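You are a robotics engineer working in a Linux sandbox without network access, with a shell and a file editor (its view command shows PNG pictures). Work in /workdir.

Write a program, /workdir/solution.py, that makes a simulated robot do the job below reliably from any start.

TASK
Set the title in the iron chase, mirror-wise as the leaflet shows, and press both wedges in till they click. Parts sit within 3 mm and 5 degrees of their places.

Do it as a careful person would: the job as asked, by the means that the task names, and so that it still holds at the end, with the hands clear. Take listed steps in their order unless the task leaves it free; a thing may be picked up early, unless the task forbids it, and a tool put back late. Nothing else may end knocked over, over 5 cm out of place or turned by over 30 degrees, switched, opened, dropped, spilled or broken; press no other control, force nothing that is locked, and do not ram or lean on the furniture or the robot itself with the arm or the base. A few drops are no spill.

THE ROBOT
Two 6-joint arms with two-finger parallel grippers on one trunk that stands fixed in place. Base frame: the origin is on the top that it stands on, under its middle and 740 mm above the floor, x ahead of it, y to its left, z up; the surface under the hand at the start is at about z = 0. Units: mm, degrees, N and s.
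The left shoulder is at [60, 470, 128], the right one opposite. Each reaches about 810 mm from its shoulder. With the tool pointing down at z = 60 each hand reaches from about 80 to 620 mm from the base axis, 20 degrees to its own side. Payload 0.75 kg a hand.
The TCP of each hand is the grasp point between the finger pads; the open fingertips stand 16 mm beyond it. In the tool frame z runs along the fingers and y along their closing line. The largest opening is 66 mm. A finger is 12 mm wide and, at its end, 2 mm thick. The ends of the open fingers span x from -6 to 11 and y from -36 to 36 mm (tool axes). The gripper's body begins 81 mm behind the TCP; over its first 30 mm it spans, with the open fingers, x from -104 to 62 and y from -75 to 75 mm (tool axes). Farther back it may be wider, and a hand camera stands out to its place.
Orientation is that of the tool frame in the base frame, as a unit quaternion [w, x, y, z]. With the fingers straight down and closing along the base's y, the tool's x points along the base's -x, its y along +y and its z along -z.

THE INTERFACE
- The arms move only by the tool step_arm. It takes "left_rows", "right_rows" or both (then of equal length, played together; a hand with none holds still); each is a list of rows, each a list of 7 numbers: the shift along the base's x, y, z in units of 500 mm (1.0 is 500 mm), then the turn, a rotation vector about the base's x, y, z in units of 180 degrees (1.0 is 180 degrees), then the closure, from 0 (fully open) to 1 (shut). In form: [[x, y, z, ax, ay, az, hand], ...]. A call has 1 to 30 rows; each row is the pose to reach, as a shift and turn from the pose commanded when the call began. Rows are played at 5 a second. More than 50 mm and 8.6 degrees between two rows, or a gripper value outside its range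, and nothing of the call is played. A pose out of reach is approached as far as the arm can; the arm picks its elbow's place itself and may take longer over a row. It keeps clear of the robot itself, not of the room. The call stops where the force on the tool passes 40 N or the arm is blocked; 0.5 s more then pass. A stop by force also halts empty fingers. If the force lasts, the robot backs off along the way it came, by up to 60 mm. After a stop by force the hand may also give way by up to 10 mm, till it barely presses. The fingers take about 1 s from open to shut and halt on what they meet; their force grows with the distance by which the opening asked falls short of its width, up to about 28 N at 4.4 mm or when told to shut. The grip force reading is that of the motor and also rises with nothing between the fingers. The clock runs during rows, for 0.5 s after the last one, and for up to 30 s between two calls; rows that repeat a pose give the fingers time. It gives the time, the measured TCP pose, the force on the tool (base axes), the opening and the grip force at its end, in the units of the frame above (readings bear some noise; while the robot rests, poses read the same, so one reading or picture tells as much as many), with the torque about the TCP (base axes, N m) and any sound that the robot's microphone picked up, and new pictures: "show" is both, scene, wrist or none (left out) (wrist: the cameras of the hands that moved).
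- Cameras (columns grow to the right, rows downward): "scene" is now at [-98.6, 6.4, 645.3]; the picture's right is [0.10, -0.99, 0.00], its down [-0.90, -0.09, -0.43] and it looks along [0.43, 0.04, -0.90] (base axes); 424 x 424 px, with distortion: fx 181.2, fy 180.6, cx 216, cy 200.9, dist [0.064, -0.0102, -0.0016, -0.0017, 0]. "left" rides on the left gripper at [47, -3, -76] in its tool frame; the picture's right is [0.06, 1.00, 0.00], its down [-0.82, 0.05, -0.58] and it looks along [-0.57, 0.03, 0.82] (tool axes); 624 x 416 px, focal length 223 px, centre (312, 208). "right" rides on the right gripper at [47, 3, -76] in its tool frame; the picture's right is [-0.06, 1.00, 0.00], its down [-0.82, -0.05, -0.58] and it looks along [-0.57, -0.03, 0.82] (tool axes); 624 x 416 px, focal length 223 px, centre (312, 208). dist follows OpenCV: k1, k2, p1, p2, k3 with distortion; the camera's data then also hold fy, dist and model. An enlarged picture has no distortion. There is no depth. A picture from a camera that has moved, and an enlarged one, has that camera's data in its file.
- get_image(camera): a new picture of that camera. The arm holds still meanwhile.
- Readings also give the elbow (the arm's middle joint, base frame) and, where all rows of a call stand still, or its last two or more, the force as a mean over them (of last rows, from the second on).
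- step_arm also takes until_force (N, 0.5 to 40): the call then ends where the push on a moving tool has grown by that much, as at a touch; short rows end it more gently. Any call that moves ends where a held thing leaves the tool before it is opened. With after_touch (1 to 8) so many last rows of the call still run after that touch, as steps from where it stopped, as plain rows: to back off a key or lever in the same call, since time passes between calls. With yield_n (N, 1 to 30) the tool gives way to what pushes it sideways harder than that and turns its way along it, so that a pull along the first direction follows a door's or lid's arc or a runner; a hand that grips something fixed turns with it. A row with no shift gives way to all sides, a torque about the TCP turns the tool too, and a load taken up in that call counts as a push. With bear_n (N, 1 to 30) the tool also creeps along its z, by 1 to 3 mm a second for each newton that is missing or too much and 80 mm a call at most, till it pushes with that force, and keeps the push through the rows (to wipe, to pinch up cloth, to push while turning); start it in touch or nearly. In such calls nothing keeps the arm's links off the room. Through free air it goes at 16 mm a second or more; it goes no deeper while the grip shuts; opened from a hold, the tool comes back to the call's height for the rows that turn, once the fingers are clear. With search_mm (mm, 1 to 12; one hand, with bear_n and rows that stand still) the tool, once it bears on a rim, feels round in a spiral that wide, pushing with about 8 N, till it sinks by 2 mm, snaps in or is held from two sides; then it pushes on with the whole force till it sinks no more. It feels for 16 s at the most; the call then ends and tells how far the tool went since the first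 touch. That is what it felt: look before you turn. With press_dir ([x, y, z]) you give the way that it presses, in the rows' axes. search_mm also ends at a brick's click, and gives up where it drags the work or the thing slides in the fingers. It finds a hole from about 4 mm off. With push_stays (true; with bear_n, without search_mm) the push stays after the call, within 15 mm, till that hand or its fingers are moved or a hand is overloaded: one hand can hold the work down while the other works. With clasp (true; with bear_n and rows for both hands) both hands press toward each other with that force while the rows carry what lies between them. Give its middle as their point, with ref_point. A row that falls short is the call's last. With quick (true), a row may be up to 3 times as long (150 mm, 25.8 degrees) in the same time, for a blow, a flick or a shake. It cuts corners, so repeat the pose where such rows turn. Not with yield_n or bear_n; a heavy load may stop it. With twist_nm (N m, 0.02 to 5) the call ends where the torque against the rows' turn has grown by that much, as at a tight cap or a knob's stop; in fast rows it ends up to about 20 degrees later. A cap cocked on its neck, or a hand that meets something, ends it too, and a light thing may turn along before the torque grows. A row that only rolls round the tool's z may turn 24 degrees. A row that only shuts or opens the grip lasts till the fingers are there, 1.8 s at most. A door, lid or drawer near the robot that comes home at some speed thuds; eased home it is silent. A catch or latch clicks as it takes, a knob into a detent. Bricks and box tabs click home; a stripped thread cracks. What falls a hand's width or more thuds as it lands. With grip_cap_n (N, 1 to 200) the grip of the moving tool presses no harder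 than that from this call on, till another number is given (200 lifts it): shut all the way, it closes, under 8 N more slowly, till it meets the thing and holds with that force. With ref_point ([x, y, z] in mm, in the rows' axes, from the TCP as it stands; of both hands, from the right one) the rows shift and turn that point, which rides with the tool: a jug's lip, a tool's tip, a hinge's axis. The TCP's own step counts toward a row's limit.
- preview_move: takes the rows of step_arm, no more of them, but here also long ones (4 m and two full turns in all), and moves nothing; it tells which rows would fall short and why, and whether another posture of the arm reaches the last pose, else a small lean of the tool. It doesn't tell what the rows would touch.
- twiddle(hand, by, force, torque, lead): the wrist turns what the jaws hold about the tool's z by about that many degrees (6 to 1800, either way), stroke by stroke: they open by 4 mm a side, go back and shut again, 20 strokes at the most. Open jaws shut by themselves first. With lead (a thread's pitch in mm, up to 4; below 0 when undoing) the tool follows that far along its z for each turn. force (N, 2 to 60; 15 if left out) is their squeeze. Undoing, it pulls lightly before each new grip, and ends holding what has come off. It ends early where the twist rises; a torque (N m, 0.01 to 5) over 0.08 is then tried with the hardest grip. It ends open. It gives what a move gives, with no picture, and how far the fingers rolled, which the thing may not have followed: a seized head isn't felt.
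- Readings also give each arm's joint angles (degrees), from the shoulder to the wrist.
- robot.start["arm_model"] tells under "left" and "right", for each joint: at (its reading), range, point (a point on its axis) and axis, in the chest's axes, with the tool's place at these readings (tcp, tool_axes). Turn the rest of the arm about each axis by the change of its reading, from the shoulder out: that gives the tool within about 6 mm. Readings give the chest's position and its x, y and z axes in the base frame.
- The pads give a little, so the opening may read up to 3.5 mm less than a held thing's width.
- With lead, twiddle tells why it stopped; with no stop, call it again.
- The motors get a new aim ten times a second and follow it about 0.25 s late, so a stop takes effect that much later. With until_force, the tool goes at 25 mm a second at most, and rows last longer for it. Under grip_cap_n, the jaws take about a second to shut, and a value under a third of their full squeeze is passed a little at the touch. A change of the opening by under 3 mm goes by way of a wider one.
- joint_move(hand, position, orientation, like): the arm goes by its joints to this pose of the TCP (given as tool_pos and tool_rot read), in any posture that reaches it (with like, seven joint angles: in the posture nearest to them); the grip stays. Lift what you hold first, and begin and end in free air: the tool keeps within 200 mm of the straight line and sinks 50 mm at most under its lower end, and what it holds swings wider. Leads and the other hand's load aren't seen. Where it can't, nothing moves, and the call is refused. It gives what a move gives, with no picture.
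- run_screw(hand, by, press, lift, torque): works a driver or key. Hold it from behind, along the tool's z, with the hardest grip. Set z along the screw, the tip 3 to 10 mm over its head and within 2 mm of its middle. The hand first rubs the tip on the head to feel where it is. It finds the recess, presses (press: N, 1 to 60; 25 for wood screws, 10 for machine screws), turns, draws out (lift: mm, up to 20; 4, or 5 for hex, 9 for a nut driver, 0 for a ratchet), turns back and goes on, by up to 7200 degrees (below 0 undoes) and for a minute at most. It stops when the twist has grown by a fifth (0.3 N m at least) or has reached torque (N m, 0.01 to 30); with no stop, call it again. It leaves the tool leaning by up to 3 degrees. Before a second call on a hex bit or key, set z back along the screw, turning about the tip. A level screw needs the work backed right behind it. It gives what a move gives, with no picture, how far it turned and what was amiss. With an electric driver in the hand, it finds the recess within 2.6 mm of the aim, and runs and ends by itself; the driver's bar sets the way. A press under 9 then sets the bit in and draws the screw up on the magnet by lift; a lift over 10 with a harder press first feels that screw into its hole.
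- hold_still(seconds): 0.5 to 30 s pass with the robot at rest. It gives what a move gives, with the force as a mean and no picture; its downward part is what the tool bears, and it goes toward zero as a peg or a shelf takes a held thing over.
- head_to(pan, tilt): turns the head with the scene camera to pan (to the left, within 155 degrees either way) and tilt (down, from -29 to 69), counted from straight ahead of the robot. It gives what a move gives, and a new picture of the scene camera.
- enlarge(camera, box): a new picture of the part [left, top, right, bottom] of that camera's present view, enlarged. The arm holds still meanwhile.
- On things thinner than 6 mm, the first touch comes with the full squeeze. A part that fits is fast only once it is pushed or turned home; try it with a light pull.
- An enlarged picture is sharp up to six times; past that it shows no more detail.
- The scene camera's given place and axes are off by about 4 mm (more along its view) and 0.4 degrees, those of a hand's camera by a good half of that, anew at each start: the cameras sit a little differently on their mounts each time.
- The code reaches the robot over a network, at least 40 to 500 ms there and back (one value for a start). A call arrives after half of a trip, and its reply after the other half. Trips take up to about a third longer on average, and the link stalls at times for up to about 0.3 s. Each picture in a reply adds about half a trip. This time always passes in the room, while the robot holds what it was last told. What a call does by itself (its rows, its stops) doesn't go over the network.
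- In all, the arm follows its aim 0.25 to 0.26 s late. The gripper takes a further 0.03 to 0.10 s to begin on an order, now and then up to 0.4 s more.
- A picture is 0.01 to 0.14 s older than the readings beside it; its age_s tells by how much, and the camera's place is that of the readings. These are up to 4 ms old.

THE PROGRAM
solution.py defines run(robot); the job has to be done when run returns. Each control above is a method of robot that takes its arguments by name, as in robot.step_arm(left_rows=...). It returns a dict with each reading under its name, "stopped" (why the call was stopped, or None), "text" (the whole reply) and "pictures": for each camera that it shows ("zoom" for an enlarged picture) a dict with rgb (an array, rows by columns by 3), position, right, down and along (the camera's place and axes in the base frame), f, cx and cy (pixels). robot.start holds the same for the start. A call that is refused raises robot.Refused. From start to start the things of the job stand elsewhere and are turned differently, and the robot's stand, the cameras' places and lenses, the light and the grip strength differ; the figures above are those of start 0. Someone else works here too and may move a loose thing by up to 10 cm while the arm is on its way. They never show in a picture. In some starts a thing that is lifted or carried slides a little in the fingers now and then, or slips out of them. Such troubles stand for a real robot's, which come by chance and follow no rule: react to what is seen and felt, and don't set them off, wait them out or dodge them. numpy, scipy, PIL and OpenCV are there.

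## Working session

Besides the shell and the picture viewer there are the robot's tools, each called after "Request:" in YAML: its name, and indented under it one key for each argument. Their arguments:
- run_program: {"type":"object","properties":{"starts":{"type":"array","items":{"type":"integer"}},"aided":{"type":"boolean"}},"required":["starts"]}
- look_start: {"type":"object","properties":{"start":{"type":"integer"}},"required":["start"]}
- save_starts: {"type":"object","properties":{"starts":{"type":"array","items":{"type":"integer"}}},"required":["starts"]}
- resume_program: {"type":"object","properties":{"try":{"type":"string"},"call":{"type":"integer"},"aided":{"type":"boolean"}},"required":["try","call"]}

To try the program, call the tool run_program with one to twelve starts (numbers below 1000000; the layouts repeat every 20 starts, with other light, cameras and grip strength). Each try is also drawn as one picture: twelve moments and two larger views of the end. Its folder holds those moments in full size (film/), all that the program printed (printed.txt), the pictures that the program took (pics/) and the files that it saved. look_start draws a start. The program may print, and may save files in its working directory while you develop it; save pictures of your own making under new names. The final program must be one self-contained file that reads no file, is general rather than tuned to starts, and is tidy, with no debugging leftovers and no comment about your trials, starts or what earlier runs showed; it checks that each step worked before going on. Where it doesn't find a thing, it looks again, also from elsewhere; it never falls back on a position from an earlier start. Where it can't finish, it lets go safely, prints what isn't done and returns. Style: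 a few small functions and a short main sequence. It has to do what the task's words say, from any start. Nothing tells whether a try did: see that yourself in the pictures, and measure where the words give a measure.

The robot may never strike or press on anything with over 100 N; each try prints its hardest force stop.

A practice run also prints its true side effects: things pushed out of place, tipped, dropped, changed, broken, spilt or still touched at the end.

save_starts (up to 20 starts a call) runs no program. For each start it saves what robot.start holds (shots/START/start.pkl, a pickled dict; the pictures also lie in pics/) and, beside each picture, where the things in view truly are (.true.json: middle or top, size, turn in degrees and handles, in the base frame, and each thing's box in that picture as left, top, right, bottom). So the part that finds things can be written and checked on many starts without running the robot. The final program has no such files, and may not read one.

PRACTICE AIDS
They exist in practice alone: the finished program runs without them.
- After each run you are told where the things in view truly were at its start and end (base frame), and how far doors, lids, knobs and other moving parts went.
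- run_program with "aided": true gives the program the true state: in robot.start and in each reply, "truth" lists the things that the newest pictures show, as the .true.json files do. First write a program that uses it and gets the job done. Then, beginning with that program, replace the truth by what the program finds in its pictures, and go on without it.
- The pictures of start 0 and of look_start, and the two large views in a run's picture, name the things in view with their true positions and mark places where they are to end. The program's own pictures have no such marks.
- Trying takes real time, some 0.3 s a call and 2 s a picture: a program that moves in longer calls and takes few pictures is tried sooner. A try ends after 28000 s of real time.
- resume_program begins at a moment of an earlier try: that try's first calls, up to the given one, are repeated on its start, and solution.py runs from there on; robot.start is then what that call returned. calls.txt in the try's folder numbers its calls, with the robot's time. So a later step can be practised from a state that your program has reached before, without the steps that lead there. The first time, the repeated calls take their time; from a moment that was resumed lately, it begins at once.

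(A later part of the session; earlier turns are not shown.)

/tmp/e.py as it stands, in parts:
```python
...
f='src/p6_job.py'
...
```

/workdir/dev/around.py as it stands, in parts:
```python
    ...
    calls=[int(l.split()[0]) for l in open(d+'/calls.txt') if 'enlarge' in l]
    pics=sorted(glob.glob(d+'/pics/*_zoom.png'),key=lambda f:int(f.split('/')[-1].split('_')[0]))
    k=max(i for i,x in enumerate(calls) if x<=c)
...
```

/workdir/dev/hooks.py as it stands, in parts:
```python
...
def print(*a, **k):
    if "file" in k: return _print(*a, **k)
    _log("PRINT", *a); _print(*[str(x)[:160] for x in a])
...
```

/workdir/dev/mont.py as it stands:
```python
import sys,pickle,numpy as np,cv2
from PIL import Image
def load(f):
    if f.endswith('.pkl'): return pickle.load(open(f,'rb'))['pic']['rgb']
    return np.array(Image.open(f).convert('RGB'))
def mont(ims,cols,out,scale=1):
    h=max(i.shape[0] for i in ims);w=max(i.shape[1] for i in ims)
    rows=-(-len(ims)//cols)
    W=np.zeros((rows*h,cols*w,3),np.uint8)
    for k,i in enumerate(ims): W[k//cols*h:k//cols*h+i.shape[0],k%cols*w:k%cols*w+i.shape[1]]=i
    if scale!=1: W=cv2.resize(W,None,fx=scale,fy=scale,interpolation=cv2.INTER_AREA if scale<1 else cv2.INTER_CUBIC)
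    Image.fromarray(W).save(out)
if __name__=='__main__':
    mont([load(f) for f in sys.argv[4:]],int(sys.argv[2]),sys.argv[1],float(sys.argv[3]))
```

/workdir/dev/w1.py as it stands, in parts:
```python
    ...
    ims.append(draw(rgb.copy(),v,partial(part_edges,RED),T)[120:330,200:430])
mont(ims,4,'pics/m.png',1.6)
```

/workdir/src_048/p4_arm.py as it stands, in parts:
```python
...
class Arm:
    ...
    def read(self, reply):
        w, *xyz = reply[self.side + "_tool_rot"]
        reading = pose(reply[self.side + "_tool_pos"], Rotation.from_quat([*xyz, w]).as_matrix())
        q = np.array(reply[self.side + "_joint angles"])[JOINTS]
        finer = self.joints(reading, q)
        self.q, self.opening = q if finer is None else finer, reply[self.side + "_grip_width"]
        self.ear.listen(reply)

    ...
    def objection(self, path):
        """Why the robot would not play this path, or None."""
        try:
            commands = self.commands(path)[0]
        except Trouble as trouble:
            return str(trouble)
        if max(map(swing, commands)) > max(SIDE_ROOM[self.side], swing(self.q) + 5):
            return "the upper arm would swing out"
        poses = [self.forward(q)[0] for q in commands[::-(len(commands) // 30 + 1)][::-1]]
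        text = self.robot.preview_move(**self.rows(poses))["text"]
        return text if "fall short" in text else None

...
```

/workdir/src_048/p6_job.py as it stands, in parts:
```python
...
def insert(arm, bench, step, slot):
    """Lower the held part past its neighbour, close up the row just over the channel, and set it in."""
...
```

Request:
run_program:
  starts: [500,501,502,503,504,505,506,507,508,509,510,511]
  aided: false

```text
start 500: the program ran to its end; ended at 612 s after 477 calls; force stops 0; side effects: none; picture: runs/049_start500/film.png
truly, at the start (base frame, mm): iron chase middle [301.0, 1.0, 9.0], turned -178.0 degrees; letter m type middle [206.0, -116.0, 12.0], turned 74.0 degrees; letter u type middle [103.0, 127.0, 12.0], turned -96.0 degrees; letter b type middle [405.0, -217.0, 12.0], turned -53.0 degrees; letter l type middle [172.0, 89.0, 12.0], turned -72.0 degrees; letter a type middle [311.0, 399.0, 12.0], turned -150.0 degrees; rosette type middle [148.0, 17.0, 12.0], turned -90.0 degrees; wooden spacer middle [321.0, 187.0, 10.0], turned -51.0 degrees; wooden spacer middle [284.0, -178.0, 10.0], turned -70.0 degrees; red wedge middle [291.0, 125.0, 11.0], turned 5.0 degrees; orange wedge middle [464.0, 316.0, 11.0], turned 173.0 degrees; title leaflet middle [476.0, 41.0, 147.0], turned -90.0 degrees; red handle middle [305.0, -275.0, 45.0], turned -90.0 degrees; blue handle middle [235.0, -275.0, 45.0], turned -90.0 degrees; green handle middle [375.0, -275.0, 45.0], turned -90.0 degrees; white handle middle [335.0, -340.0, 45.0], turned -90.0 degrees
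truly, at the end (base frame, mm): iron chase middle [301.0, 1.0, 9.0], turned -178.0 degrees; letter m type middle [359.0, -21.0, 20.0], turned -178.0 degrees; letter u type middle [332.0, -23.0, 20.0], turned -178.0 degrees; letter b type middle [308.0, -23.0, 20.0], turned -178.0 degrees; letter l type middle [286.0, -24.0, 20.0], turned -177.0 degrees; letter a type middle [260.0, -25.0, 20.0], turned -177.0 degrees; rosette type middle [309.0, 29.0, 20.0], turned 2.0 degrees; wooden spacer middle [272.0, 28.0, 18.0], turned 2.0 degrees; wooden spacer middle [346.0, 31.0, 18.0], turned 2.0 degrees; red wedge middle [238.0, -26.0, 19.0], turned -178.0 degrees; orange wedge middle [236.0, 26.0, 19.0], turned -178.0 degrees; yellow handle middle [235.0, -340.0, 45.0], turned -90.0 degrees; white handle middle [335.0, -340.0, 45.0], turned -90.0 degrees; iron tool stand middle [310.0, -520.0, 17.0], turned -90.0 degrees; ferrule middle [225.0, -465.0, 7.0], turned -90.0 degrees; ferrule middle [225.0, -410.0, 7.0], turned -90.0 degrees
The title is set, and both wedges have clicked.

start 501: the program ran to its end; ended at 481 s after 482 calls; force stops 0; side effects: none; picture: runs/049_start501/film.png
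truly, at the start (base frame, mm): iron chase middle [218.0, -41.0, 9.0], turned 1.0 degrees; letter m type middle [397.0, -263.0, 12.0], turned 84.0 degrees; letter u type middle [114.0, 239.0, 12.0], turned 91.0 degrees; letter b type middle [414.0, -208.0, 12.0], turned -17.0 degrees; letter l type middle [290.0, 320.0, 12.0], turned -150.0 degrees; letter a type middle [131.0, 151.0, 12.0], turned -157.0 degrees; rosette type middle [259.0, -180.0, 12.0], turned -176.0 degrees; wooden spacer middle [317.0, 72.0, 10.0], turned 86.0 degrees; wooden spacer middle [55.0, -231.0, 10.0], turned -82.0 degrees; red wedge middle [325.0, -166.0, 11.0], turned -162.0 degrees; orange wedge middle [250.0, 177.0, 11.0], turned 132.0 degrees; title leaflet middle [445.0, 70.0, 147.0], turned -91.0 degrees; green handle middle [375.0, -325.0, 45.0], turned -90.0 degrees; red handle middle [305.0, -325.0, 45.0], turned -90.0 degrees; blue handle middle [235.0, -325.0, 45.0], turned -90.0 degrees; white handle middle [335.0, -390.0, 45.0], turned -90.0 degrees
truly, at the end (base frame, mm): iron chase middle [218.0, -41.0, 9.0], turned 1.0 degrees; letter m type middle [161.0, -18.0, 20.0], turned 1.0 degrees; letter u type middle [188.0, -18.0, 20.0], turned 1.0 degrees; letter b type middle [212.0, -17.0, 20.0], turned 1.0 degrees; letter l type middle [234.0, -18.0, 20.0], turned 1.0 degrees; letter a type middle [258.0, -17.0, 20.0], turned 1.0 degrees; rosette type middle [209.0, -69.0, 20.0], turned -179.0 degrees; wooden spacer middle [246.0, -69.0, 18.0], turned 1.0 degrees; wooden spacer middle [172.0, -69.0, 18.0], turned -179.0 degrees; red wedge middle [281.0, -17.0, 19.0], turned 1.0 degrees; orange wedge middle [282.0, -69.0, 19.0], turned 1.0 degrees; yellow handle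 middle [235.0, -390.0, 45.0], turned -90.0 degrees; white handle middle [335.0, -390.0, 45.0], turned -90.0 degrees; red handle middle [305.0, -325.0, 45.0], turned -90.0 degrees; blue handle middle [235.0, -325.0, 45.0], turned -90.0 degrees; ferrule middle [225.0, -460.0, 7.0], turned -90.0 degrees
The title is set, and both wedges have clicked.

start 502: the program ran to its end; ended at 471 s after 422 calls; force stops 0; side effects: none; picture: runs/049_start502/film.png
truly, at the start (base frame, mm): iron chase middle [232.0, 26.0, 9.0], turned -145.0 degrees; letter m type middle [151.0, -213.0, 12.0], turned -4.0 degrees; letter u type middle [218.0, 200.0, 12.0], turned 114.0 degrees; letter b type middle [380.0, 132.0, 12.0], turned -20.0 degrees; letter l type middle [286.0, 169.0, 12.0], turned 37.0 degrees; letter a type middle [380.0, -8.0, 12.0], turned 104.0 degrees; rosette type middle [299.0, -202.0, 12.0], turned -41.0 degrees; wooden spacer middle [247.0, 337.0, 10.0], turned -44.0 degrees; wooden spacer middle [278.0, -131.0, 10.0], turned -51.0 degrees; red wedge middle [337.0, -102.0, 11.0], turned -59.0 degrees; orange wedge middle [308.0, 269.0, 11.0], turned 102.0 degrees; title leaflet middle [482.0, 0.0, 147.0], turned -90.0 degrees; red handle middle [305.0, -325.0, 45.0], turned -90.0 degrees; blue handle middle [235.0, -325.0, 45.0], turned -90.0 degrees; green handle middle [375.0, -325.0, 45.0], turned -90.0 degrees; yellow handle middle [235.0, -390.0, 45.0], turned -90.0 degrees
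truly, at the end (base frame, mm): iron chase middle [232.0, 26.0, 9.0], turned -145.0 degrees; letter m type middle [292.0, 39.0, 20.0], turned -145.0 degrees; letter u type middle [270.0, 23.0, 20.0], turned -145.0 degrees; letter b type middle [250.0, 9.0, 20.0], turned -145.0 degrees; letter l type middle [232.0, -3.0, 20.0], turned -145.0 degrees; letter a type middle [213.0, -17.0, 20.0], turned -145.0 degrees; rosette type middle [223.0, 55.0, 20.0], turned -145.0 degrees; wooden spacer middle [254.0, 76.0, 18.0], turned 35.0 degrees; wooden spacer middle [193.0, 33.0, 18.0], turned 35.0 degrees; red wedge middle [194.0, -30.0, 19.0], turned 35.0 degrees; orange wedge middle [164.0, 13.0, 19.0], turned -145.0 degrees; yellow handle middle [235.0, -390.0, 45.0], turned -90.0 degrees; white handle middle [335.0, -390.0, 45.0], turned -90.0 degrees; red handle middle [305.0, -325.0, 45.0], turned -90.0 degrees; blue handle middle [235.0, -325.0, 45.0], turned -90.0 degrees; ferrule middle [225.0, -460.0, 7.0], turned -90.0 degrees
The title is set, and both wedges have clicked.

start 503: the program ran to its end; ended at 493 s after 478 calls; force stops 0; side effects: none; picture: runs/049_start503/film.png
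truly, at the start (base frame, mm): iron chase middle [311.0, 13.0, 9.0], turned 96.0 degrees; letter m type middle [132.0, -142.0, 12.0], turned 107.0 degrees; letter u type middle [266.0, 266.0, 12.0], turned 156.0 degrees; letter b type middle [130.0, -278.0, 12.0], turned -94.0 degrees; letter l type middle [46.0, 209.0, 12.0], turned -103.0 degrees; letter a type middle [174.0, -38.0, 12.0], turned -105.0 degrees; rosette type middle [375.0, -278.0, 12.0], turned 61.0 degrees; wooden spacer middle [246.0, 202.0, 10.0], turned -134.0 degrees; wooden spacer middle [212.0, -144.0, 10.0], turned -43.0 degrees; red wedge middle [78.0, -213.0, 11.0], turned 147.0 degrees; orange wedge middle [223.0, 98.0, 11.0], turned -179.0 degrees; title leaflet middle [488.0, 26.0, 147.0], turned -90.0 degrees; green handle middle [375.0, -325.0, 45.0], turned -90.0 degrees; red handle middle [305.0, -325.0, 45.0], turned -90.0 degrees; blue handle middle [235.0, -325.0, 45.0], turned -90.0 degrees; white handle middle [335.0, -390.0, 45.0], turned -90.0 degrees
truly, at the end (base frame, mm): iron chase middle [311.0, 13.0, 9.0], turned 96.0 degrees; letter m type middle [293.0, -47.0, 20.0], turned 96.0 degrees; letter u type middle [291.0, -20.0, 20.0], turned 96.0 degrees; letter b type middle [288.0, 4.0, 20.0], turned 97.0 degrees; letter l type middle [286.0, 26.0, 20.0], turned 97.0 degrees; letter a type middle [283.0, 51.0, 20.0], turned 97.0 degrees; rosette type middle [340.0, 8.0, 20.0], turned -84.0 degrees; wooden spacer middle [344.0, -29.0, 18.0], turned -84.0 degrees; wooden spacer middle [336.0, 44.0, 18.0], turned -84.0 degrees; red wedge middle [280.0, 73.0, 19.0], turned 97.0 degrees; orange wedge middle [332.0, 79.0, 19.0], turned -84.0 degrees; yellow handle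 middle [235.0, -390.0, 45.0], turned -90.0 degrees; white handle middle [335.0, -390.0, 45.0], turned -90.0 degrees; blue handle middle [235.0, -325.0, 45.0], turned -90.0 degrees; red handle middle [305.0, -325.0, 45.0], turned -90.0 degrees; ferrule middle [225.0, -460.0, 7.0], turned -90.0 degrees
The title is set, and both wedges have clicked.

start 504: the program ran to its end; ended at 543 s after 504 calls; force stops 0; side effects: none; picture: runs/049_start504/film.png
truly, at the start (base frame, mm): iron chase middle [190.0, -28.0, 9.0], turned 129.0 degrees; letter m type middle [34.0, -178.0, 12.0], turned 163.0 degrees; letter u type middle [215.0, 139.0, 12.0], turned 109.0 degrees; letter b type middle [337.0, -150.0, 12.0], turned -42.0 degrees; letter l type middle [301.0, 205.0, 12.0], turned -120.0 degrees; letter a type middle [151.0, 196.0, 12.0], turned -136.0 degrees; rosette type middle [300.0, -264.0, 12.0], turned -27.0 degrees; wooden spacer middle [351.0, 10.0, 10.0], turned 39.0 degrees; wooden spacer middle [133.0, -232.0, 10.0], turned -165.0 degrees; red wedge middle [350.0, -68.0, 11.0], turned -48.0 degrees; orange wedge middle [357.0, 121.0, 11.0], turned 51.0 degrees; title leaflet middle [476.0, 5.0, 147.0], turned -90.0 degrees; red handle middle [305.0, -325.0, 45.0], turned -90.0 degrees; green handle middle [375.0, -325.0, 45.0], turned -90.0 degrees; blue handle middle [235.0, -325.0, 45.0], turned -90.0 degrees; white handle middle [335.0, -390.0, 45.0], turned -90.0 degrees
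truly, at the end (base frame, mm): iron chase middle [190.0, -28.0, 9.0], turned 129.0 degrees; letter m type middle [208.0, -88.0, 20.0], turned 129.0 degrees; letter u type middle [190.0, -67.0, 20.0], turned 129.0 degrees; letter b type middle [175.0, -48.0, 20.0], turned 129.0 degrees; letter l type middle [161.0, -31.0, 20.0], turned 129.0 degrees; letter a type middle [146.0, -12.0, 20.0], turned 129.0 degrees; rosette type middle [218.0, -17.0, 20.0], turned 39.0 degrees; wooden spacer middle [194.0, 11.0, 18.0], turned 129.0 degrees; wooden spacer middle [241.0, -46.0, 18.0], turned -51.0 degrees; red wedge middle [132.0, 6.0, 19.0], turned -51.0 degrees; orange wedge middle [172.0, 39.0, 19.0], turned 129.0 degrees; yellow handle middle [235.0, -390.0, 45.0], turned -90.0 degrees; white handle middle [335.0, -390.0, 45.0], turned -90.0 degrees; blue handle middle [235.0, -325.0, 45.0], turned -90.0 degrees; ferrule middle [225.0, -460.0, 7.0], turned -90.0 degrees; red handle middle [305.0, -325.0, 45.0], turned -90.0 degrees
Looking again: the letter L is not where it was
The title is set, and both wedges have clicked.

start 505: the program ran to its end; ended at 500 s after 505 calls; force stops 0; side effects: none; picture: runs/049_start505/film.png
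truly, at the start (base frame, mm): iron chase middle [308.0, -10.0, 9.0], turned -90.0 degrees; letter m type middle [288.0, -251.0, 12.0], turned -78.0 degrees; letter u type middle [349.0, 189.0, 12.0], turned 176.0 degrees; letter b type middle [185.0, -241.0, 12.0], turned -99.0 degrees; letter l type middle [335.0, 341.0, 12.0], turned 15.0 degrees; letter a type middle [260.0, 142.0, 12.0], turned -71.0 degrees; rosette type middle [280.0, -173.0, 12.0], turned -24.0 degrees; wooden spacer middle [251.0, 302.0, 10.0], turned -17.0 degrees; wooden spacer middle [130.0, -96.0, 10.0], turned -51.0 degrees; red wedge middle [351.0, -158.0, 11.0], turned -43.0 degrees; orange wedge middle [219.0, -27.0, 11.0], turned -60.0 degrees; title leaflet middle [482.0, 0.0, 147.0], turned -90.0 degrees; red handle middle [305.0, -325.0, 45.0], turned -90.0 degrees; green handle middle [375.0, -325.0, 45.0], turned -90.0 degrees; blue handle middle [235.0, -325.0, 45.0], turned -90.0 degrees; white handle middle [335.0, -390.0, 45.0], turned -90.0 degrees
truly, at the end (base frame, mm): iron chase middle [308.0, -10.0, 9.0], turned -90.0 degrees; letter m type middle [332.0, 48.0, 20.0], turned -90.0 degrees; letter u type middle [332.0, 21.0, 20.0], turned -90.0 degrees; letter b type middle [332.0, -3.0, 20.0], turned -90.0 degrees; letter l type middle [332.0, -26.0, 20.0], turned -90.0 degrees; letter a type middle [332.0, -50.0, 20.0], turned -90.0 degrees; rosette type middle [281.0, -1.0, 20.0], turned 0.0 degrees; wooden spacer middle [280.0, -38.0, 18.0], turned -90.0 degrees; wooden spacer middle [280.0, 36.0, 18.0], turned -90.0 degrees; red wedge middle [332.0, -73.0, 19.0], turned 90.0 degrees; orange wedge middle [280.0, -73.0, 19.0], turned -90.0 degrees; yellow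 handle middle [235.0, -390.0, 45.0], turned -90.0 degrees; white handle middle [335.0, -390.0, 45.0], turned -90.0 degrees; red handle middle [305.0, -325.0, 45.0], turned -90.0 degrees; blue handle middle [235.0, -325.0, 45.0], turned -90.0 degrees; ferrule middle [225.0, -460.0, 7.0], turned -90.0 degrees
Looking again: the right arm was stopped
The title is set, and both wedges have clicked.

start 506: the program ran to its end; ended at 828 s after 723 calls; force stops 0; side effects: none; picture: runs/049_start506/film.png
truly, at the start (base frame, mm): iron chase middle [295.0, 0.0, 9.0], turned -90.0 degrees; letter m type middle [167.0, 14.0, 12.0], turned -156.0 degrees; letter u type middle [471.0, 328.0, 12.0], turned -33.0 degrees; letter b type middle [334.0, -269.0, 12.0], turned -121.0 degrees; letter l type middle [379.0, -73.0, 12.0], turned -164.0 degrees; letter a type middle [344.0, 136.0, 12.0], turned -86.0 degrees; rosette type middle [278.0, -160.0, 12.0], turned 145.0 degrees; wooden spacer middle [230.0, 179.0, 10.0], turned 82.0 degrees; wooden spacer middle [55.0, -218.0, 10.0], turned -45.0 degrees; red wedge middle [130.0, 90.0, 11.0], turned -12.0 degrees; orange wedge middle [62.0, 81.0, 11.0], turned -41.0 degrees; title leaflet middle [482.0, 0.0, 147.0], turned -90.0 degrees; red handle middle [305.0, -325.0, 45.0], turned -90.0 degrees; green handle middle [375.0, -325.0, 45.0], turned -90.0 degrees; blue handle middle [235.0, -325.0, 45.0], turned -90.0 degrees; white handle middle [335.0, -390.0, 45.0], turned -90.0 degrees
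truly, at the end (base frame, mm): iron chase middle [295.0, 0.0, 9.0], turned -90.0 degrees; letter m type middle [319.0, 57.0, 20.0], turned -90.0 degrees; letter u type middle [319.0, 30.0, 20.0], turned -90.0 degrees; letter b type middle [319.0, 6.0, 20.0], turned -90.0 degrees; letter l type middle [319.0, -16.0, 20.0], turned -90.0 degrees; letter a type middle [319.0, -40.0, 20.0], turned -90.0 degrees; rosette type middle [267.0, 9.0, 20.0], turned 90.0 degrees; wooden spacer middle [267.0, 46.0, 18.0], turned 90.0 degrees; wooden spacer middle [267.0, -28.0, 18.0], turned -90.0 degrees; red wedge middle [319.0, -64.0, 19.0], turned 90.0 degrees; orange wedge middle [267.0, -64.0, 19.0], turned -89.0 degrees; yellow handle middle [235.0, -390.0, 45.0], turned -90.0 degrees; white handle middle [335.0, -390.0, 45.0], turned -90.0 degrees; red handle middle [305.0, -325.0, 45.0], turned -90.0 degrees; blue handle middle [235.0, -325.0, 45.0], turned -90.0 degrees; ferrule middle [225.0, -460.0, 7.0], turned -90.0 degrees
Looking again: the left arm was stopped
Looking again: the left arm was stopped
Looking again: the left arm was stopped
The title is set, and both wedges have clicked.

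start 507: the program ran to its end; ended at 538 s after 511 calls; force stops 0; side effects: none; picture: runs/049_start507/film.png
truly, at the start (base frame, mm): iron chase middle [288.0, 99.0, 9.0], turned -93.0 degrees; letter m type middle [321.0, -125.0, 12.0], turned -18.0 degrees; letter u type middle [322.0, 324.0, 12.0], turned 169.0 degrees; letter b type middle [176.0, 180.0, 12.0], turned -27.0 degrees; letter l type middle [313.0, 391.0, 12.0], turned -62.0 degrees; letter a type middle [330.0, -30.0, 12.0], turned -24.0 degrees; rosette type middle [161.0, -35.0, 12.0], turned -6.0 degrees; wooden spacer middle [239.0, 277.0, 10.0], turned 119.0 degrees; wooden spacer middle [58.0, -89.0, 10.0], turned -59.0 degrees; red wedge middle [389.0, 98.0, 11.0], turned -121.0 degrees; orange wedge middle [307.0, 247.0, 11.0], turned -21.0 degrees; title leaflet middle [482.0, 100.0, 147.0], turned -90.0 degrees; red handle middle [305.0, -225.0, 45.0], turned -90.0 degrees; blue handle middle [235.0, -225.0, 45.0], turned -90.0 degrees; green handle middle [375.0, -225.0, 45.0], turned -90.0 degrees; white handle middle [335.0, -290.0, 45.0], turned -90.0 degrees
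truly, at the end (base frame, mm): iron chase middle [288.0, 99.0, 9.0], turned -93.0 degrees; letter m type middle [315.0, 155.0, 20.0], turned -93.0 degrees; letter u type middle [314.0, 128.0, 20.0], turned -93.0 degrees; letter b type middle [313.0, 104.0, 20.0], turned -93.0 degrees; letter l type middle [311.0, 82.0, 20.0], turned -93.0 degrees; letter a type middle [310.0, 56.0, 20.0], turned -93.0 degrees; rosette type middle [261.0, 109.0, 20.0], turned -93.0 degrees; wooden spacer middle [263.0, 146.0, 18.0], turned 87.0 degrees; wooden spacer middle [259.0, 71.0, 18.0], turned -93.0 degrees; red wedge middle [309.0, 34.0, 19.0], turned 86.0 degrees; orange wedge middle [257.0, 37.0, 19.0], turned -93.0 degrees; iron tool stand middle [310.0, -470.0, 17.0], turned -90.0 degrees; ferrule middle [225.0, -415.0, 7.0], turned -90.0 degrees; ferrule middle [225.0, -470.0, 7.0], turned -90.0 degrees; tool leaflet middle [481.0, -470.0, 147.0], turned -90.0 degrees; ferrule middle [225.0, -360.0, 7.0], turned -90.0 degrees
Looking again: the rosette is not seen in the fingers
Looking again: the left arm was stopped
Looking again: the left arm was stopped
The title is set, and both wedges have clicked.

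start 508: the program ran to its end; ended at 421 s after 449 calls; force stops 0; side effects: none; picture: runs/049_start508/film.png
truly, at the start (base frame, mm): iron chase middle [121.0, 118.0, 9.0], turned 98.0 degrees; letter m type middle [356.0, 7.0, 12.0], turned 147.0 degrees; letter u type middle [210.0, -14.0, 12.0], turned -105.0 degrees; letter b type middle [380.0, 197.0, 12.0], turned 62.0 degrees; letter l type middle [361.0, 317.0, 12.0], turned -41.0 degrees; letter a type middle [258.0, 351.0, 12.0], turned -38.0 degrees; rosette type middle [101.0, -155.0, 12.0], turned 21.0 degrees; wooden spacer middle [377.0, 126.0, 10.0], turned -147.0 degrees; wooden spacer middle [270.0, 103.0, 10.0], turned 24.0 degrees; red wedge middle [310.0, -40.0, 11.0], turned -100.0 degrees; orange wedge middle [242.0, 177.0, 11.0], turned -136.0 degrees; title leaflet middle [487.0, 92.0, 147.0], turned -90.0 degrees; red handle middle [305.0, -225.0, 45.0], turned -90.0 degrees; blue handle middle [235.0, -225.0, 45.0], turned -90.0 degrees; green handle middle [375.0, -225.0, 45.0], turned -90.0 degrees; white handle middle [335.0, -290.0, 45.0], turned -90.0 degrees
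truly, at the end (base frame, mm): iron chase middle [121.0, 118.0, 9.0], turned 98.0 degrees; letter m type middle [105.0, 58.0, 20.0], turned 98.0 degrees; letter u type middle [101.0, 85.0, 20.0], turned 98.0 degrees; letter b type middle [98.0, 108.0, 20.0], turned 98.0 degrees; letter l type middle [95.0, 130.0, 20.0], turned 98.0 degrees; letter a type middle [91.0, 154.0, 20.0], turned 98.0 degrees; rosette type middle [150.0, 113.0, 20.0], turned 98.0 degrees; wooden spacer middle [155.0, 76.0, 18.0], turned -82.0 degrees; wooden spacer middle [145.0, 150.0, 18.0], turned 98.0 degrees; red wedge middle [88.0, 178.0, 19.0], turned -82.0 degrees; orange wedge middle [140.0, 185.0, 19.0], turned -82.0 degrees; iron tool stand middle [310.0, -470.0, 17.0], turned -90.0 degrees; tool leaflet middle [481.0, -470.0, 147.0], turned -90.0 degrees; ferrule middle [225.0, -415.0, 7.0], turned -90.0 degrees; ferrule middle [225.0, -470.0, 7.0], turned -90.0 degrees; ferrule middle [225.0, -360.0, 7.0], turned -90.0 degrees
The title is set, and both wedges have clicked.

start 509: the program ran to its end; ended at 819 s after 723 calls; force stops 0; side effects: none; picture: runs/049_start509/film.png
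truly, at the start (base frame, mm): iron chase middle [263.0, 34.0, 9.0], turned 161.0 degrees; letter m type middle [449.0, -307.0, 12.0], turned -68.0 degrees; letter u type middle [380.0, 173.0, 12.0], turned 174.0 degrees; letter b type middle [319.0, -121.0, 12.0], turned 22.0 degrees; letter l type middle [160.0, 197.0, 12.0], turned 15.0 degrees; letter a type middle [381.0, 248.0, 12.0], turned -171.0 degrees; rosette type middle [364.0, -183.0, 12.0], turned 57.0 degrees; wooden spacer middle [288.0, 227.0, 10.0], turned 108.0 degrees; wooden spacer middle [76.0, -14.0, 10.0], turned -85.0 degrees; red wedge middle [223.0, -91.0, 11.0], turned 48.0 degrees; orange wedge middle [131.0, 321.0, 11.0], turned -137.0 degrees; title leaflet middle [482.0, -29.0, 147.0], turned -90.0 degrees; red handle middle [305.0, -325.0, 45.0], turned -90.0 degrees; blue handle middle [235.0, -325.0, 45.0], turned -90.0 degrees; green handle middle [375.0, -325.0, 45.0], turned -90.0 degrees; yellow handle middle [235.0, -390.0, 45.0], turned -90.0 degrees
truly, at the end (base frame, mm): iron chase middle [263.0, 34.0, 9.0], turned 161.0 degrees; letter m type middle [309.0, -7.0, 20.0], turned 161.0 degrees; letter u type middle [284.0, 2.0, 20.0], turned 161.0 degrees; letter b type middle [261.0, 10.0, 20.0], turned 161.0 degrees; letter l type middle [239.0, 17.0, 20.0], turned 161.0 degrees; letter a type middle [217.0, 26.0, 20.0], turned 161.0 degrees; rosette type middle [281.0, 58.0, 20.0], turned 161.0 degrees; wooden spacer middle [316.0, 46.0, 18.0], turned 161.0 degrees; wooden spacer middle [246.0, 70.0, 18.0], turned -19.0 degrees; red wedge middle [195.0, 33.0, 19.0], turned 161.0 degrees; orange wedge middle [212.0, 82.0, 19.0], turned 161.0 degrees; yellow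 handle middle [235.0, -390.0, 45.0], turned -90.0 degrees; white handle middle [335.0, -390.0, 45.0], turned -90.0 degrees; red handle middle [305.0, -325.0, 45.0], turned -90.0 degrees; blue handle middle [235.0, -325.0, 45.0], turned -90.0 degrees; ferrule middle [225.0, -460.0, 7.0], turned -90.0 degrees
Looking again: the left arm was stopped
The title is set, and both wedges have clicked.

start 510: the program ran to its end; ended at 659 s after 479 calls; force stops 0; side effects: none; picture: runs/049_start510/film.png
truly, at the start (base frame, mm): iron chase middle [228.0, 22.0, 9.0], turned -172.0 degrees; letter m type middle [90.0, 82.0, 12.0], turned -105.0 degrees; letter u type middle [264.0, 134.0, 12.0], turned -162.0 degrees; letter b type middle [203.0, 163.0, 12.0], turned -180.0 degrees; letter l type middle [121.0, 230.0, 12.0], turned 103.0 degrees; letter a type middle [103.0, -141.0, 12.0], turned -19.0 degrees; rosette type middle [204.0, -132.0, 12.0], turned 157.0 degrees; wooden spacer middle [159.0, 341.0, 10.0], turned 164.0 degrees; wooden spacer middle [288.0, -189.0, 10.0], turned 81.0 degrees; red wedge middle [118.0, -217.0, 11.0], turned -121.0 degrees; orange wedge middle [241.0, 196.0, 11.0], turned -12.0 degrees; title leaflet middle [416.0, 28.0, 147.0], turned -94.0 degrees; green handle middle [325.0, -275.0, 45.0], turned -90.0 degrees; red handle middle [255.0, -275.0, 45.0], turned -90.0 degrees; blue handle middle [185.0, -275.0, 45.0], turned -90.0 degrees; white handle middle [285.0, -340.0, 45.0], turned -90.0 degrees
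truly, at the end (base frame, mm): iron chase middle [228.0, 22.0, 9.0], turned -172.0 degrees; letter m type middle [288.0, 6.0, 20.0], turned -172.0 degrees; letter u type middle [261.0, 2.0, 20.0], turned -172.0 degrees; letter b type middle [238.0, -1.0, 20.0], turned -172.0 degrees; letter l type middle [216.0, -4.0, 20.0], turned -172.0 degrees; letter a type middle [192.0, -7.0, 20.0], turned -172.0 degrees; rosette type middle [233.0, 52.0, 20.0], turned -82.0 degrees; wooden spacer middle [270.0, 56.0, 18.0], turned 8.0 degrees; wooden spacer middle [196.0, 46.0, 18.0], turned 8.0 degrees; red wedge middle [169.0, -10.0, 19.0], turned 8.0 degrees; orange wedge middle [162.0, 41.0, 19.0], turned 8.0 degrees; tool leaflet middle [431.0, -520.0, 147.0], turned -90.0 degrees; white handle middle [285.0, -340.0, 45.0], turned -90.0 degrees; iron tool stand middle [260.0, -520.0, 17.0], turned -90.0 degrees; yellow handle middle [185.0, -340.0, 45.0], turned -90.0 degrees; ferrule middle [175.0, -465.0, 7.0], turned -90.0 degrees
Looking again: the letter U is not where it was
The title is set, and both wedges have clicked.

start 511: the program ran to its end; ended at 659 s after 509 calls; force stops 0; side effects: none; picture: runs/049_start511/film.png
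truly, at the start (base frame, mm): iron chase middle [307.0, 164.0, 9.0], turned -71.0 degrees; letter m type middle [289.0, -4.0, 12.0], turned 128.0 degrees; letter u type middle [358.0, 322.0, 12.0], turned -148.0 degrees; letter b type middle [203.0, -107.0, 12.0], turned 91.0 degrees; letter l type middle [174.0, 185.0, 12.0], turned 173.0 degrees; letter a type middle [234.0, 308.0, 12.0], turned 164.0 degrees; rosette type middle [309.0, -169.0, 12.0], turned 25.0 degrees; wooden spacer middle [258.0, 360.0, 10.0], turned -177.0 degrees; wooden spacer middle [155.0, -22.0, 10.0], turned -169.0 degrees; red wedge middle [140.0, 67.0, 11.0], turned -131.0 degrees; orange wedge middle [211.0, 30.0, 11.0], turned -15.0 degrees; title leaflet middle [472.0, -6.0, 147.0], turned -89.0 degrees; green handle middle [375.0, -275.0, 45.0], turned -90.0 degrees; red handle middle [305.0, -275.0, 45.0], turned -90.0 degrees; blue handle middle [235.0, -275.0, 45.0], turned -90.0 degrees; white handle middle [335.0, -340.0, 45.0], turned -90.0 degrees
truly, at the end (base frame, mm): iron chase middle [307.0, 164.0, 9.0], turned -71.0 degrees; letter m type middle [312.0, 226.0, 20.0], turned -71.0 degrees; letter u type middle [320.0, 200.0, 20.0], turned -72.0 degrees; letter b type middle [328.0, 177.0, 20.0], turned -71.0 degrees; letter l type middle [335.0, 156.0, 20.0], turned -71.0 degrees; letter a type middle [344.0, 132.0, 20.0], turned -71.0 degrees; rosette type middle [278.0, 163.0, 20.0], turned -71.0 degrees; wooden spacer middle [290.0, 127.0, 18.0], turned 109.0 degrees; wooden spacer middle [266.0, 198.0, 18.0], turned -71.0 degrees; red wedge middle [350.0, 111.0, 19.0], turned -71.0 degrees; orange wedge middle [301.0, 95.0, 19.0], turned -71.0 degrees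; yellow handle middle [235.0, -340.0, 45.0], turned -90.0 degrees; white handle middle [335.0, -340.0, 45.0], turned -90.0 degrees; iron tool stand middle [310.0, -520.0, 17.0], turned -90.0 degrees; ferrule middle [225.0, -465.0, 7.0], turned -90.0 degrees; ferrule middle [225.0, -410.0, 7.0], turned -90.0 degrees
Looking again: the spacer is not where it was
The title is set, and both wedges have clicked.
```

```bash
cd /workdir; cat > dev/meas.py <<'E'
import numpy as np
N=np.array([(-57.5,24),(-29.9,24),(-5.3,24),(17.3,24),(41.6,24),(64,24),(-45.6,-28.25),(-8.1,-28.25),(29.4,-28.25),(64,-28.25)])
sym=[360]*5+[180,180,90,180,180]
def meas(D):
    for s,t in D.items():   # chase, M U B L A, rosette, spacer, spacer, red, orange
        v=np.array(t.split(),float).reshape(-1,3);c=v[0]
        a=np.radians(c[2]);R=np.array([[np.cos(a),-np.sin(a)],[np.sin(a),np.cos(a)]])
        L=(v[:,:2]-c[:2])@R; s1,s2=(7,8) if L[7,0]<L[8,0] else (8,7)
        o=[1,2,3,4,5,9,s1,6,s2,10]; d=L[o]-N; dy=[(p-c[2]+m/2)%m-m/2 for p,m in zip(v[o,2],sym)]
        print(s,'max mm',np.linalg.norm(d,axis=1).max().round(1),'max deg',np.abs(dy).max())
E
python3 - <<'E'
exec(open('/workdir/dev/meas.py').read())
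meas({
500:"301 1 -178 359 -21 -178 332 -23 -178 308 -23 -178 286 -24 -177 260 -25 -177 309 29 2 272 28 2 346 31 2 238 -26 -178 236 26 -178",
501:"218 -41 1 161 -18 1 188 -18 1 212 -17 1 234 -18 1 258 -17 1 209 -69 -179 246 -69 1 172 -69 -179 281 -17 1 282 -69 1",
502:"232 26 -145 292 39 -145 270 23 -145 250 9 -145 232 -3 -145 213 -17 -145 223 55 -145 254 76 35 193 33 35 194 -30 35 164 13 -145",
503:"311 13 96 293 -47 96 291 -20 96 288 4 97 286 26 97 283 51 97 340 8 -84 344 -29 -84 336 44 -84 280 73 97 332 79 -84",
504:"190 -28 129 208 -88 129 190 -67 129 175 -48 129 161 -31 129 146 -12 129 218 -17 39 194 11 129 241 -46 -51 132 6 -51 172 39 129",
505:"308 -10 -90 332 48 -90 332 21 -90 332 -3 -90 332 -26 -90 332 -50 -90 281 -1 0 280 -38 -90 280 36 -90 332 -73 90 280 -73 -90",
506:"295 0 -90 319 57 -90 319 30 -90 319 6 -90 319 -16 -90 319 -40 -90 267 9 90 267 46 90 267 -28 -90 319 -64 90 267 -64 -89",
507:"288 99 -93 315 155 -93 314 128 -93 313 104 -93 311 82 -93 310 56 -93 261 109 -93 263 146 87 259 71 -93 309 34 86 257 37 -93",
508:"121 118 98 105 58 98 101 85 98 98 108 98 95 130 98 91 154 98 150 113 98 155 76 -82 145 150 98 88 178 -82 140 185 -82",
509:"263 34 161 309 -7 161 284 2 161 261 10 161 239 17 161 217 26 161 281 58 161 316 46 161 246 70 -19 195 33 161 212 82 161",
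510:"228 22 -172 288 6 -172 261 2 -172 238 -1 -172 216 -4 -172 192 -7 -172 233 52 -82 270 56 8 196 46 8 169 -10 8 162 41 8",
511:"307 164 -71 312 226 -71 320 200 -72 328 177 -71 335 156 -71 344 132 -71 278 163 -71 290 127 109 266 198 -71 350 111 -71 301 95 -71"})
E
for s in 505 506 507 509; do echo -n "$s: "; awk '$4=="joint_move" && $1>2{printf "%s(%ss) ", $1,$2}' runs/049_start$s/calls.txt; echo; done
```

```text
500 max mm 1.5 max deg 1.0
501 max mm 1.9 max deg 0.0
502 max mm 1.5 max deg 0.0
503 max mm 1.8 max deg 1.0
504 max mm 1.7 max deg 0.0
505 max mm 1.7 max deg 0.0
506 max mm 1.6 max deg 1.0
507 max mm 1.5 max deg 1.0
508 max mm 1.9 max deg 0.0
509 max mm 1.6 max deg 0.0
510 max mm 1.9 max deg 0.0
511 max mm 1.0 max deg 1.0
505: 349(339.1s) 
506: 38(53.1s) 150(220.4s) 372(500.4s) 
507: 353(351.7s) 381(397.0s) 
509: 116(138.1s) 
```

```bash
cd /workdir && python3 - <<'E'
import sys,glob
sys.path.insert(0,'dev')
from mont import *
ims=[]
for s,c in ((505,349),(506,38),(506,150),(506,372),(507,353),(507,381),(509,116)):
    d=f'runs/049_start{s}'
    rows=[l.split() for l in open(d+'/calls.txt')]
    calls=[int(r[0]) for r in rows if r[3]=='enlarge']
    pics=sorted(glob.glob(d+'/pics/*_zoom.png'),key=lambda f:int(f.split('/')[-1].split('_')[0]))
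    k=max(i for i,x in enumerate(calls) if x<=c)
    print(s,c,[r[0]+':'+r[3][:4] for r in rows[c-8:c+14] if r[3]!='preview_move'])
    for i in (k,k+1,k+2,k+4,k+5):
        im=cv2.resize(load(pics[i]),(330,220),interpolation=cv2.INTER_AREA); cv2.putText(im,f'{s} {calls[i]}',(4,16),0,0.5,(255,255,0),1); ims.append(im)
mont(ims,5,'pics/m.png')
E
```

```text
505 349 ['342:step', '343:enla', '345:step', '346:step', '348:step', '349:join', '350:hold', '353:step', '354:step', '355:head', '356:enla', '357:enla', '358:enla', '359:enla', '360:enla', '361:enla']
506 38 ['31:step', '33:step', '34:enla', '37:step', '38:join', '39:hold', '42:step', '43:head', '44:enla', '45:enla', '46:enla', '47:enla', '48:enla', '49:enla']
506 150 ['144:step', '145:enla', '148:step', '149:step', '150:join', '151:hold', '154:step', '155:step', '156:head', '157:enla', '158:enla', '159:enla', '160:enla', '161:enla', '162:enla']
506 372 ['365:step', '366:enla', '368:step', '369:step', '371:step', '372:join', '373:hold', '376:step', '377:step', '378:head', '379:enla', '380:enla', '381:enla', '382:enla', '383:enla', '384:enla']
507 353 ['347:step', '348:enla', '349:hold', '352:step', '353:join', '356:step', '357:step', '358:head', '359:enla', '360:enla', '361:enla', '362:enla', '363:enla', '364:enla', '367:step']
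507 381 ['374:step', '376:step', '377:enla', '378:step', '380:step', '381:join', '382:hold', '385:step', '386:step', '387:head', '388:enla', '389:enla', '390:enla', '391:enla', '392:enla', '393:enla']
509 116 ['109:step', '111:step', '112:enla', '115:step', '116:join', '117:hold', '120:step', '121:step', '122:head', '123:enla', '124:enla', '125:enla', '126:enla', '127:enla', '128:enla']
```

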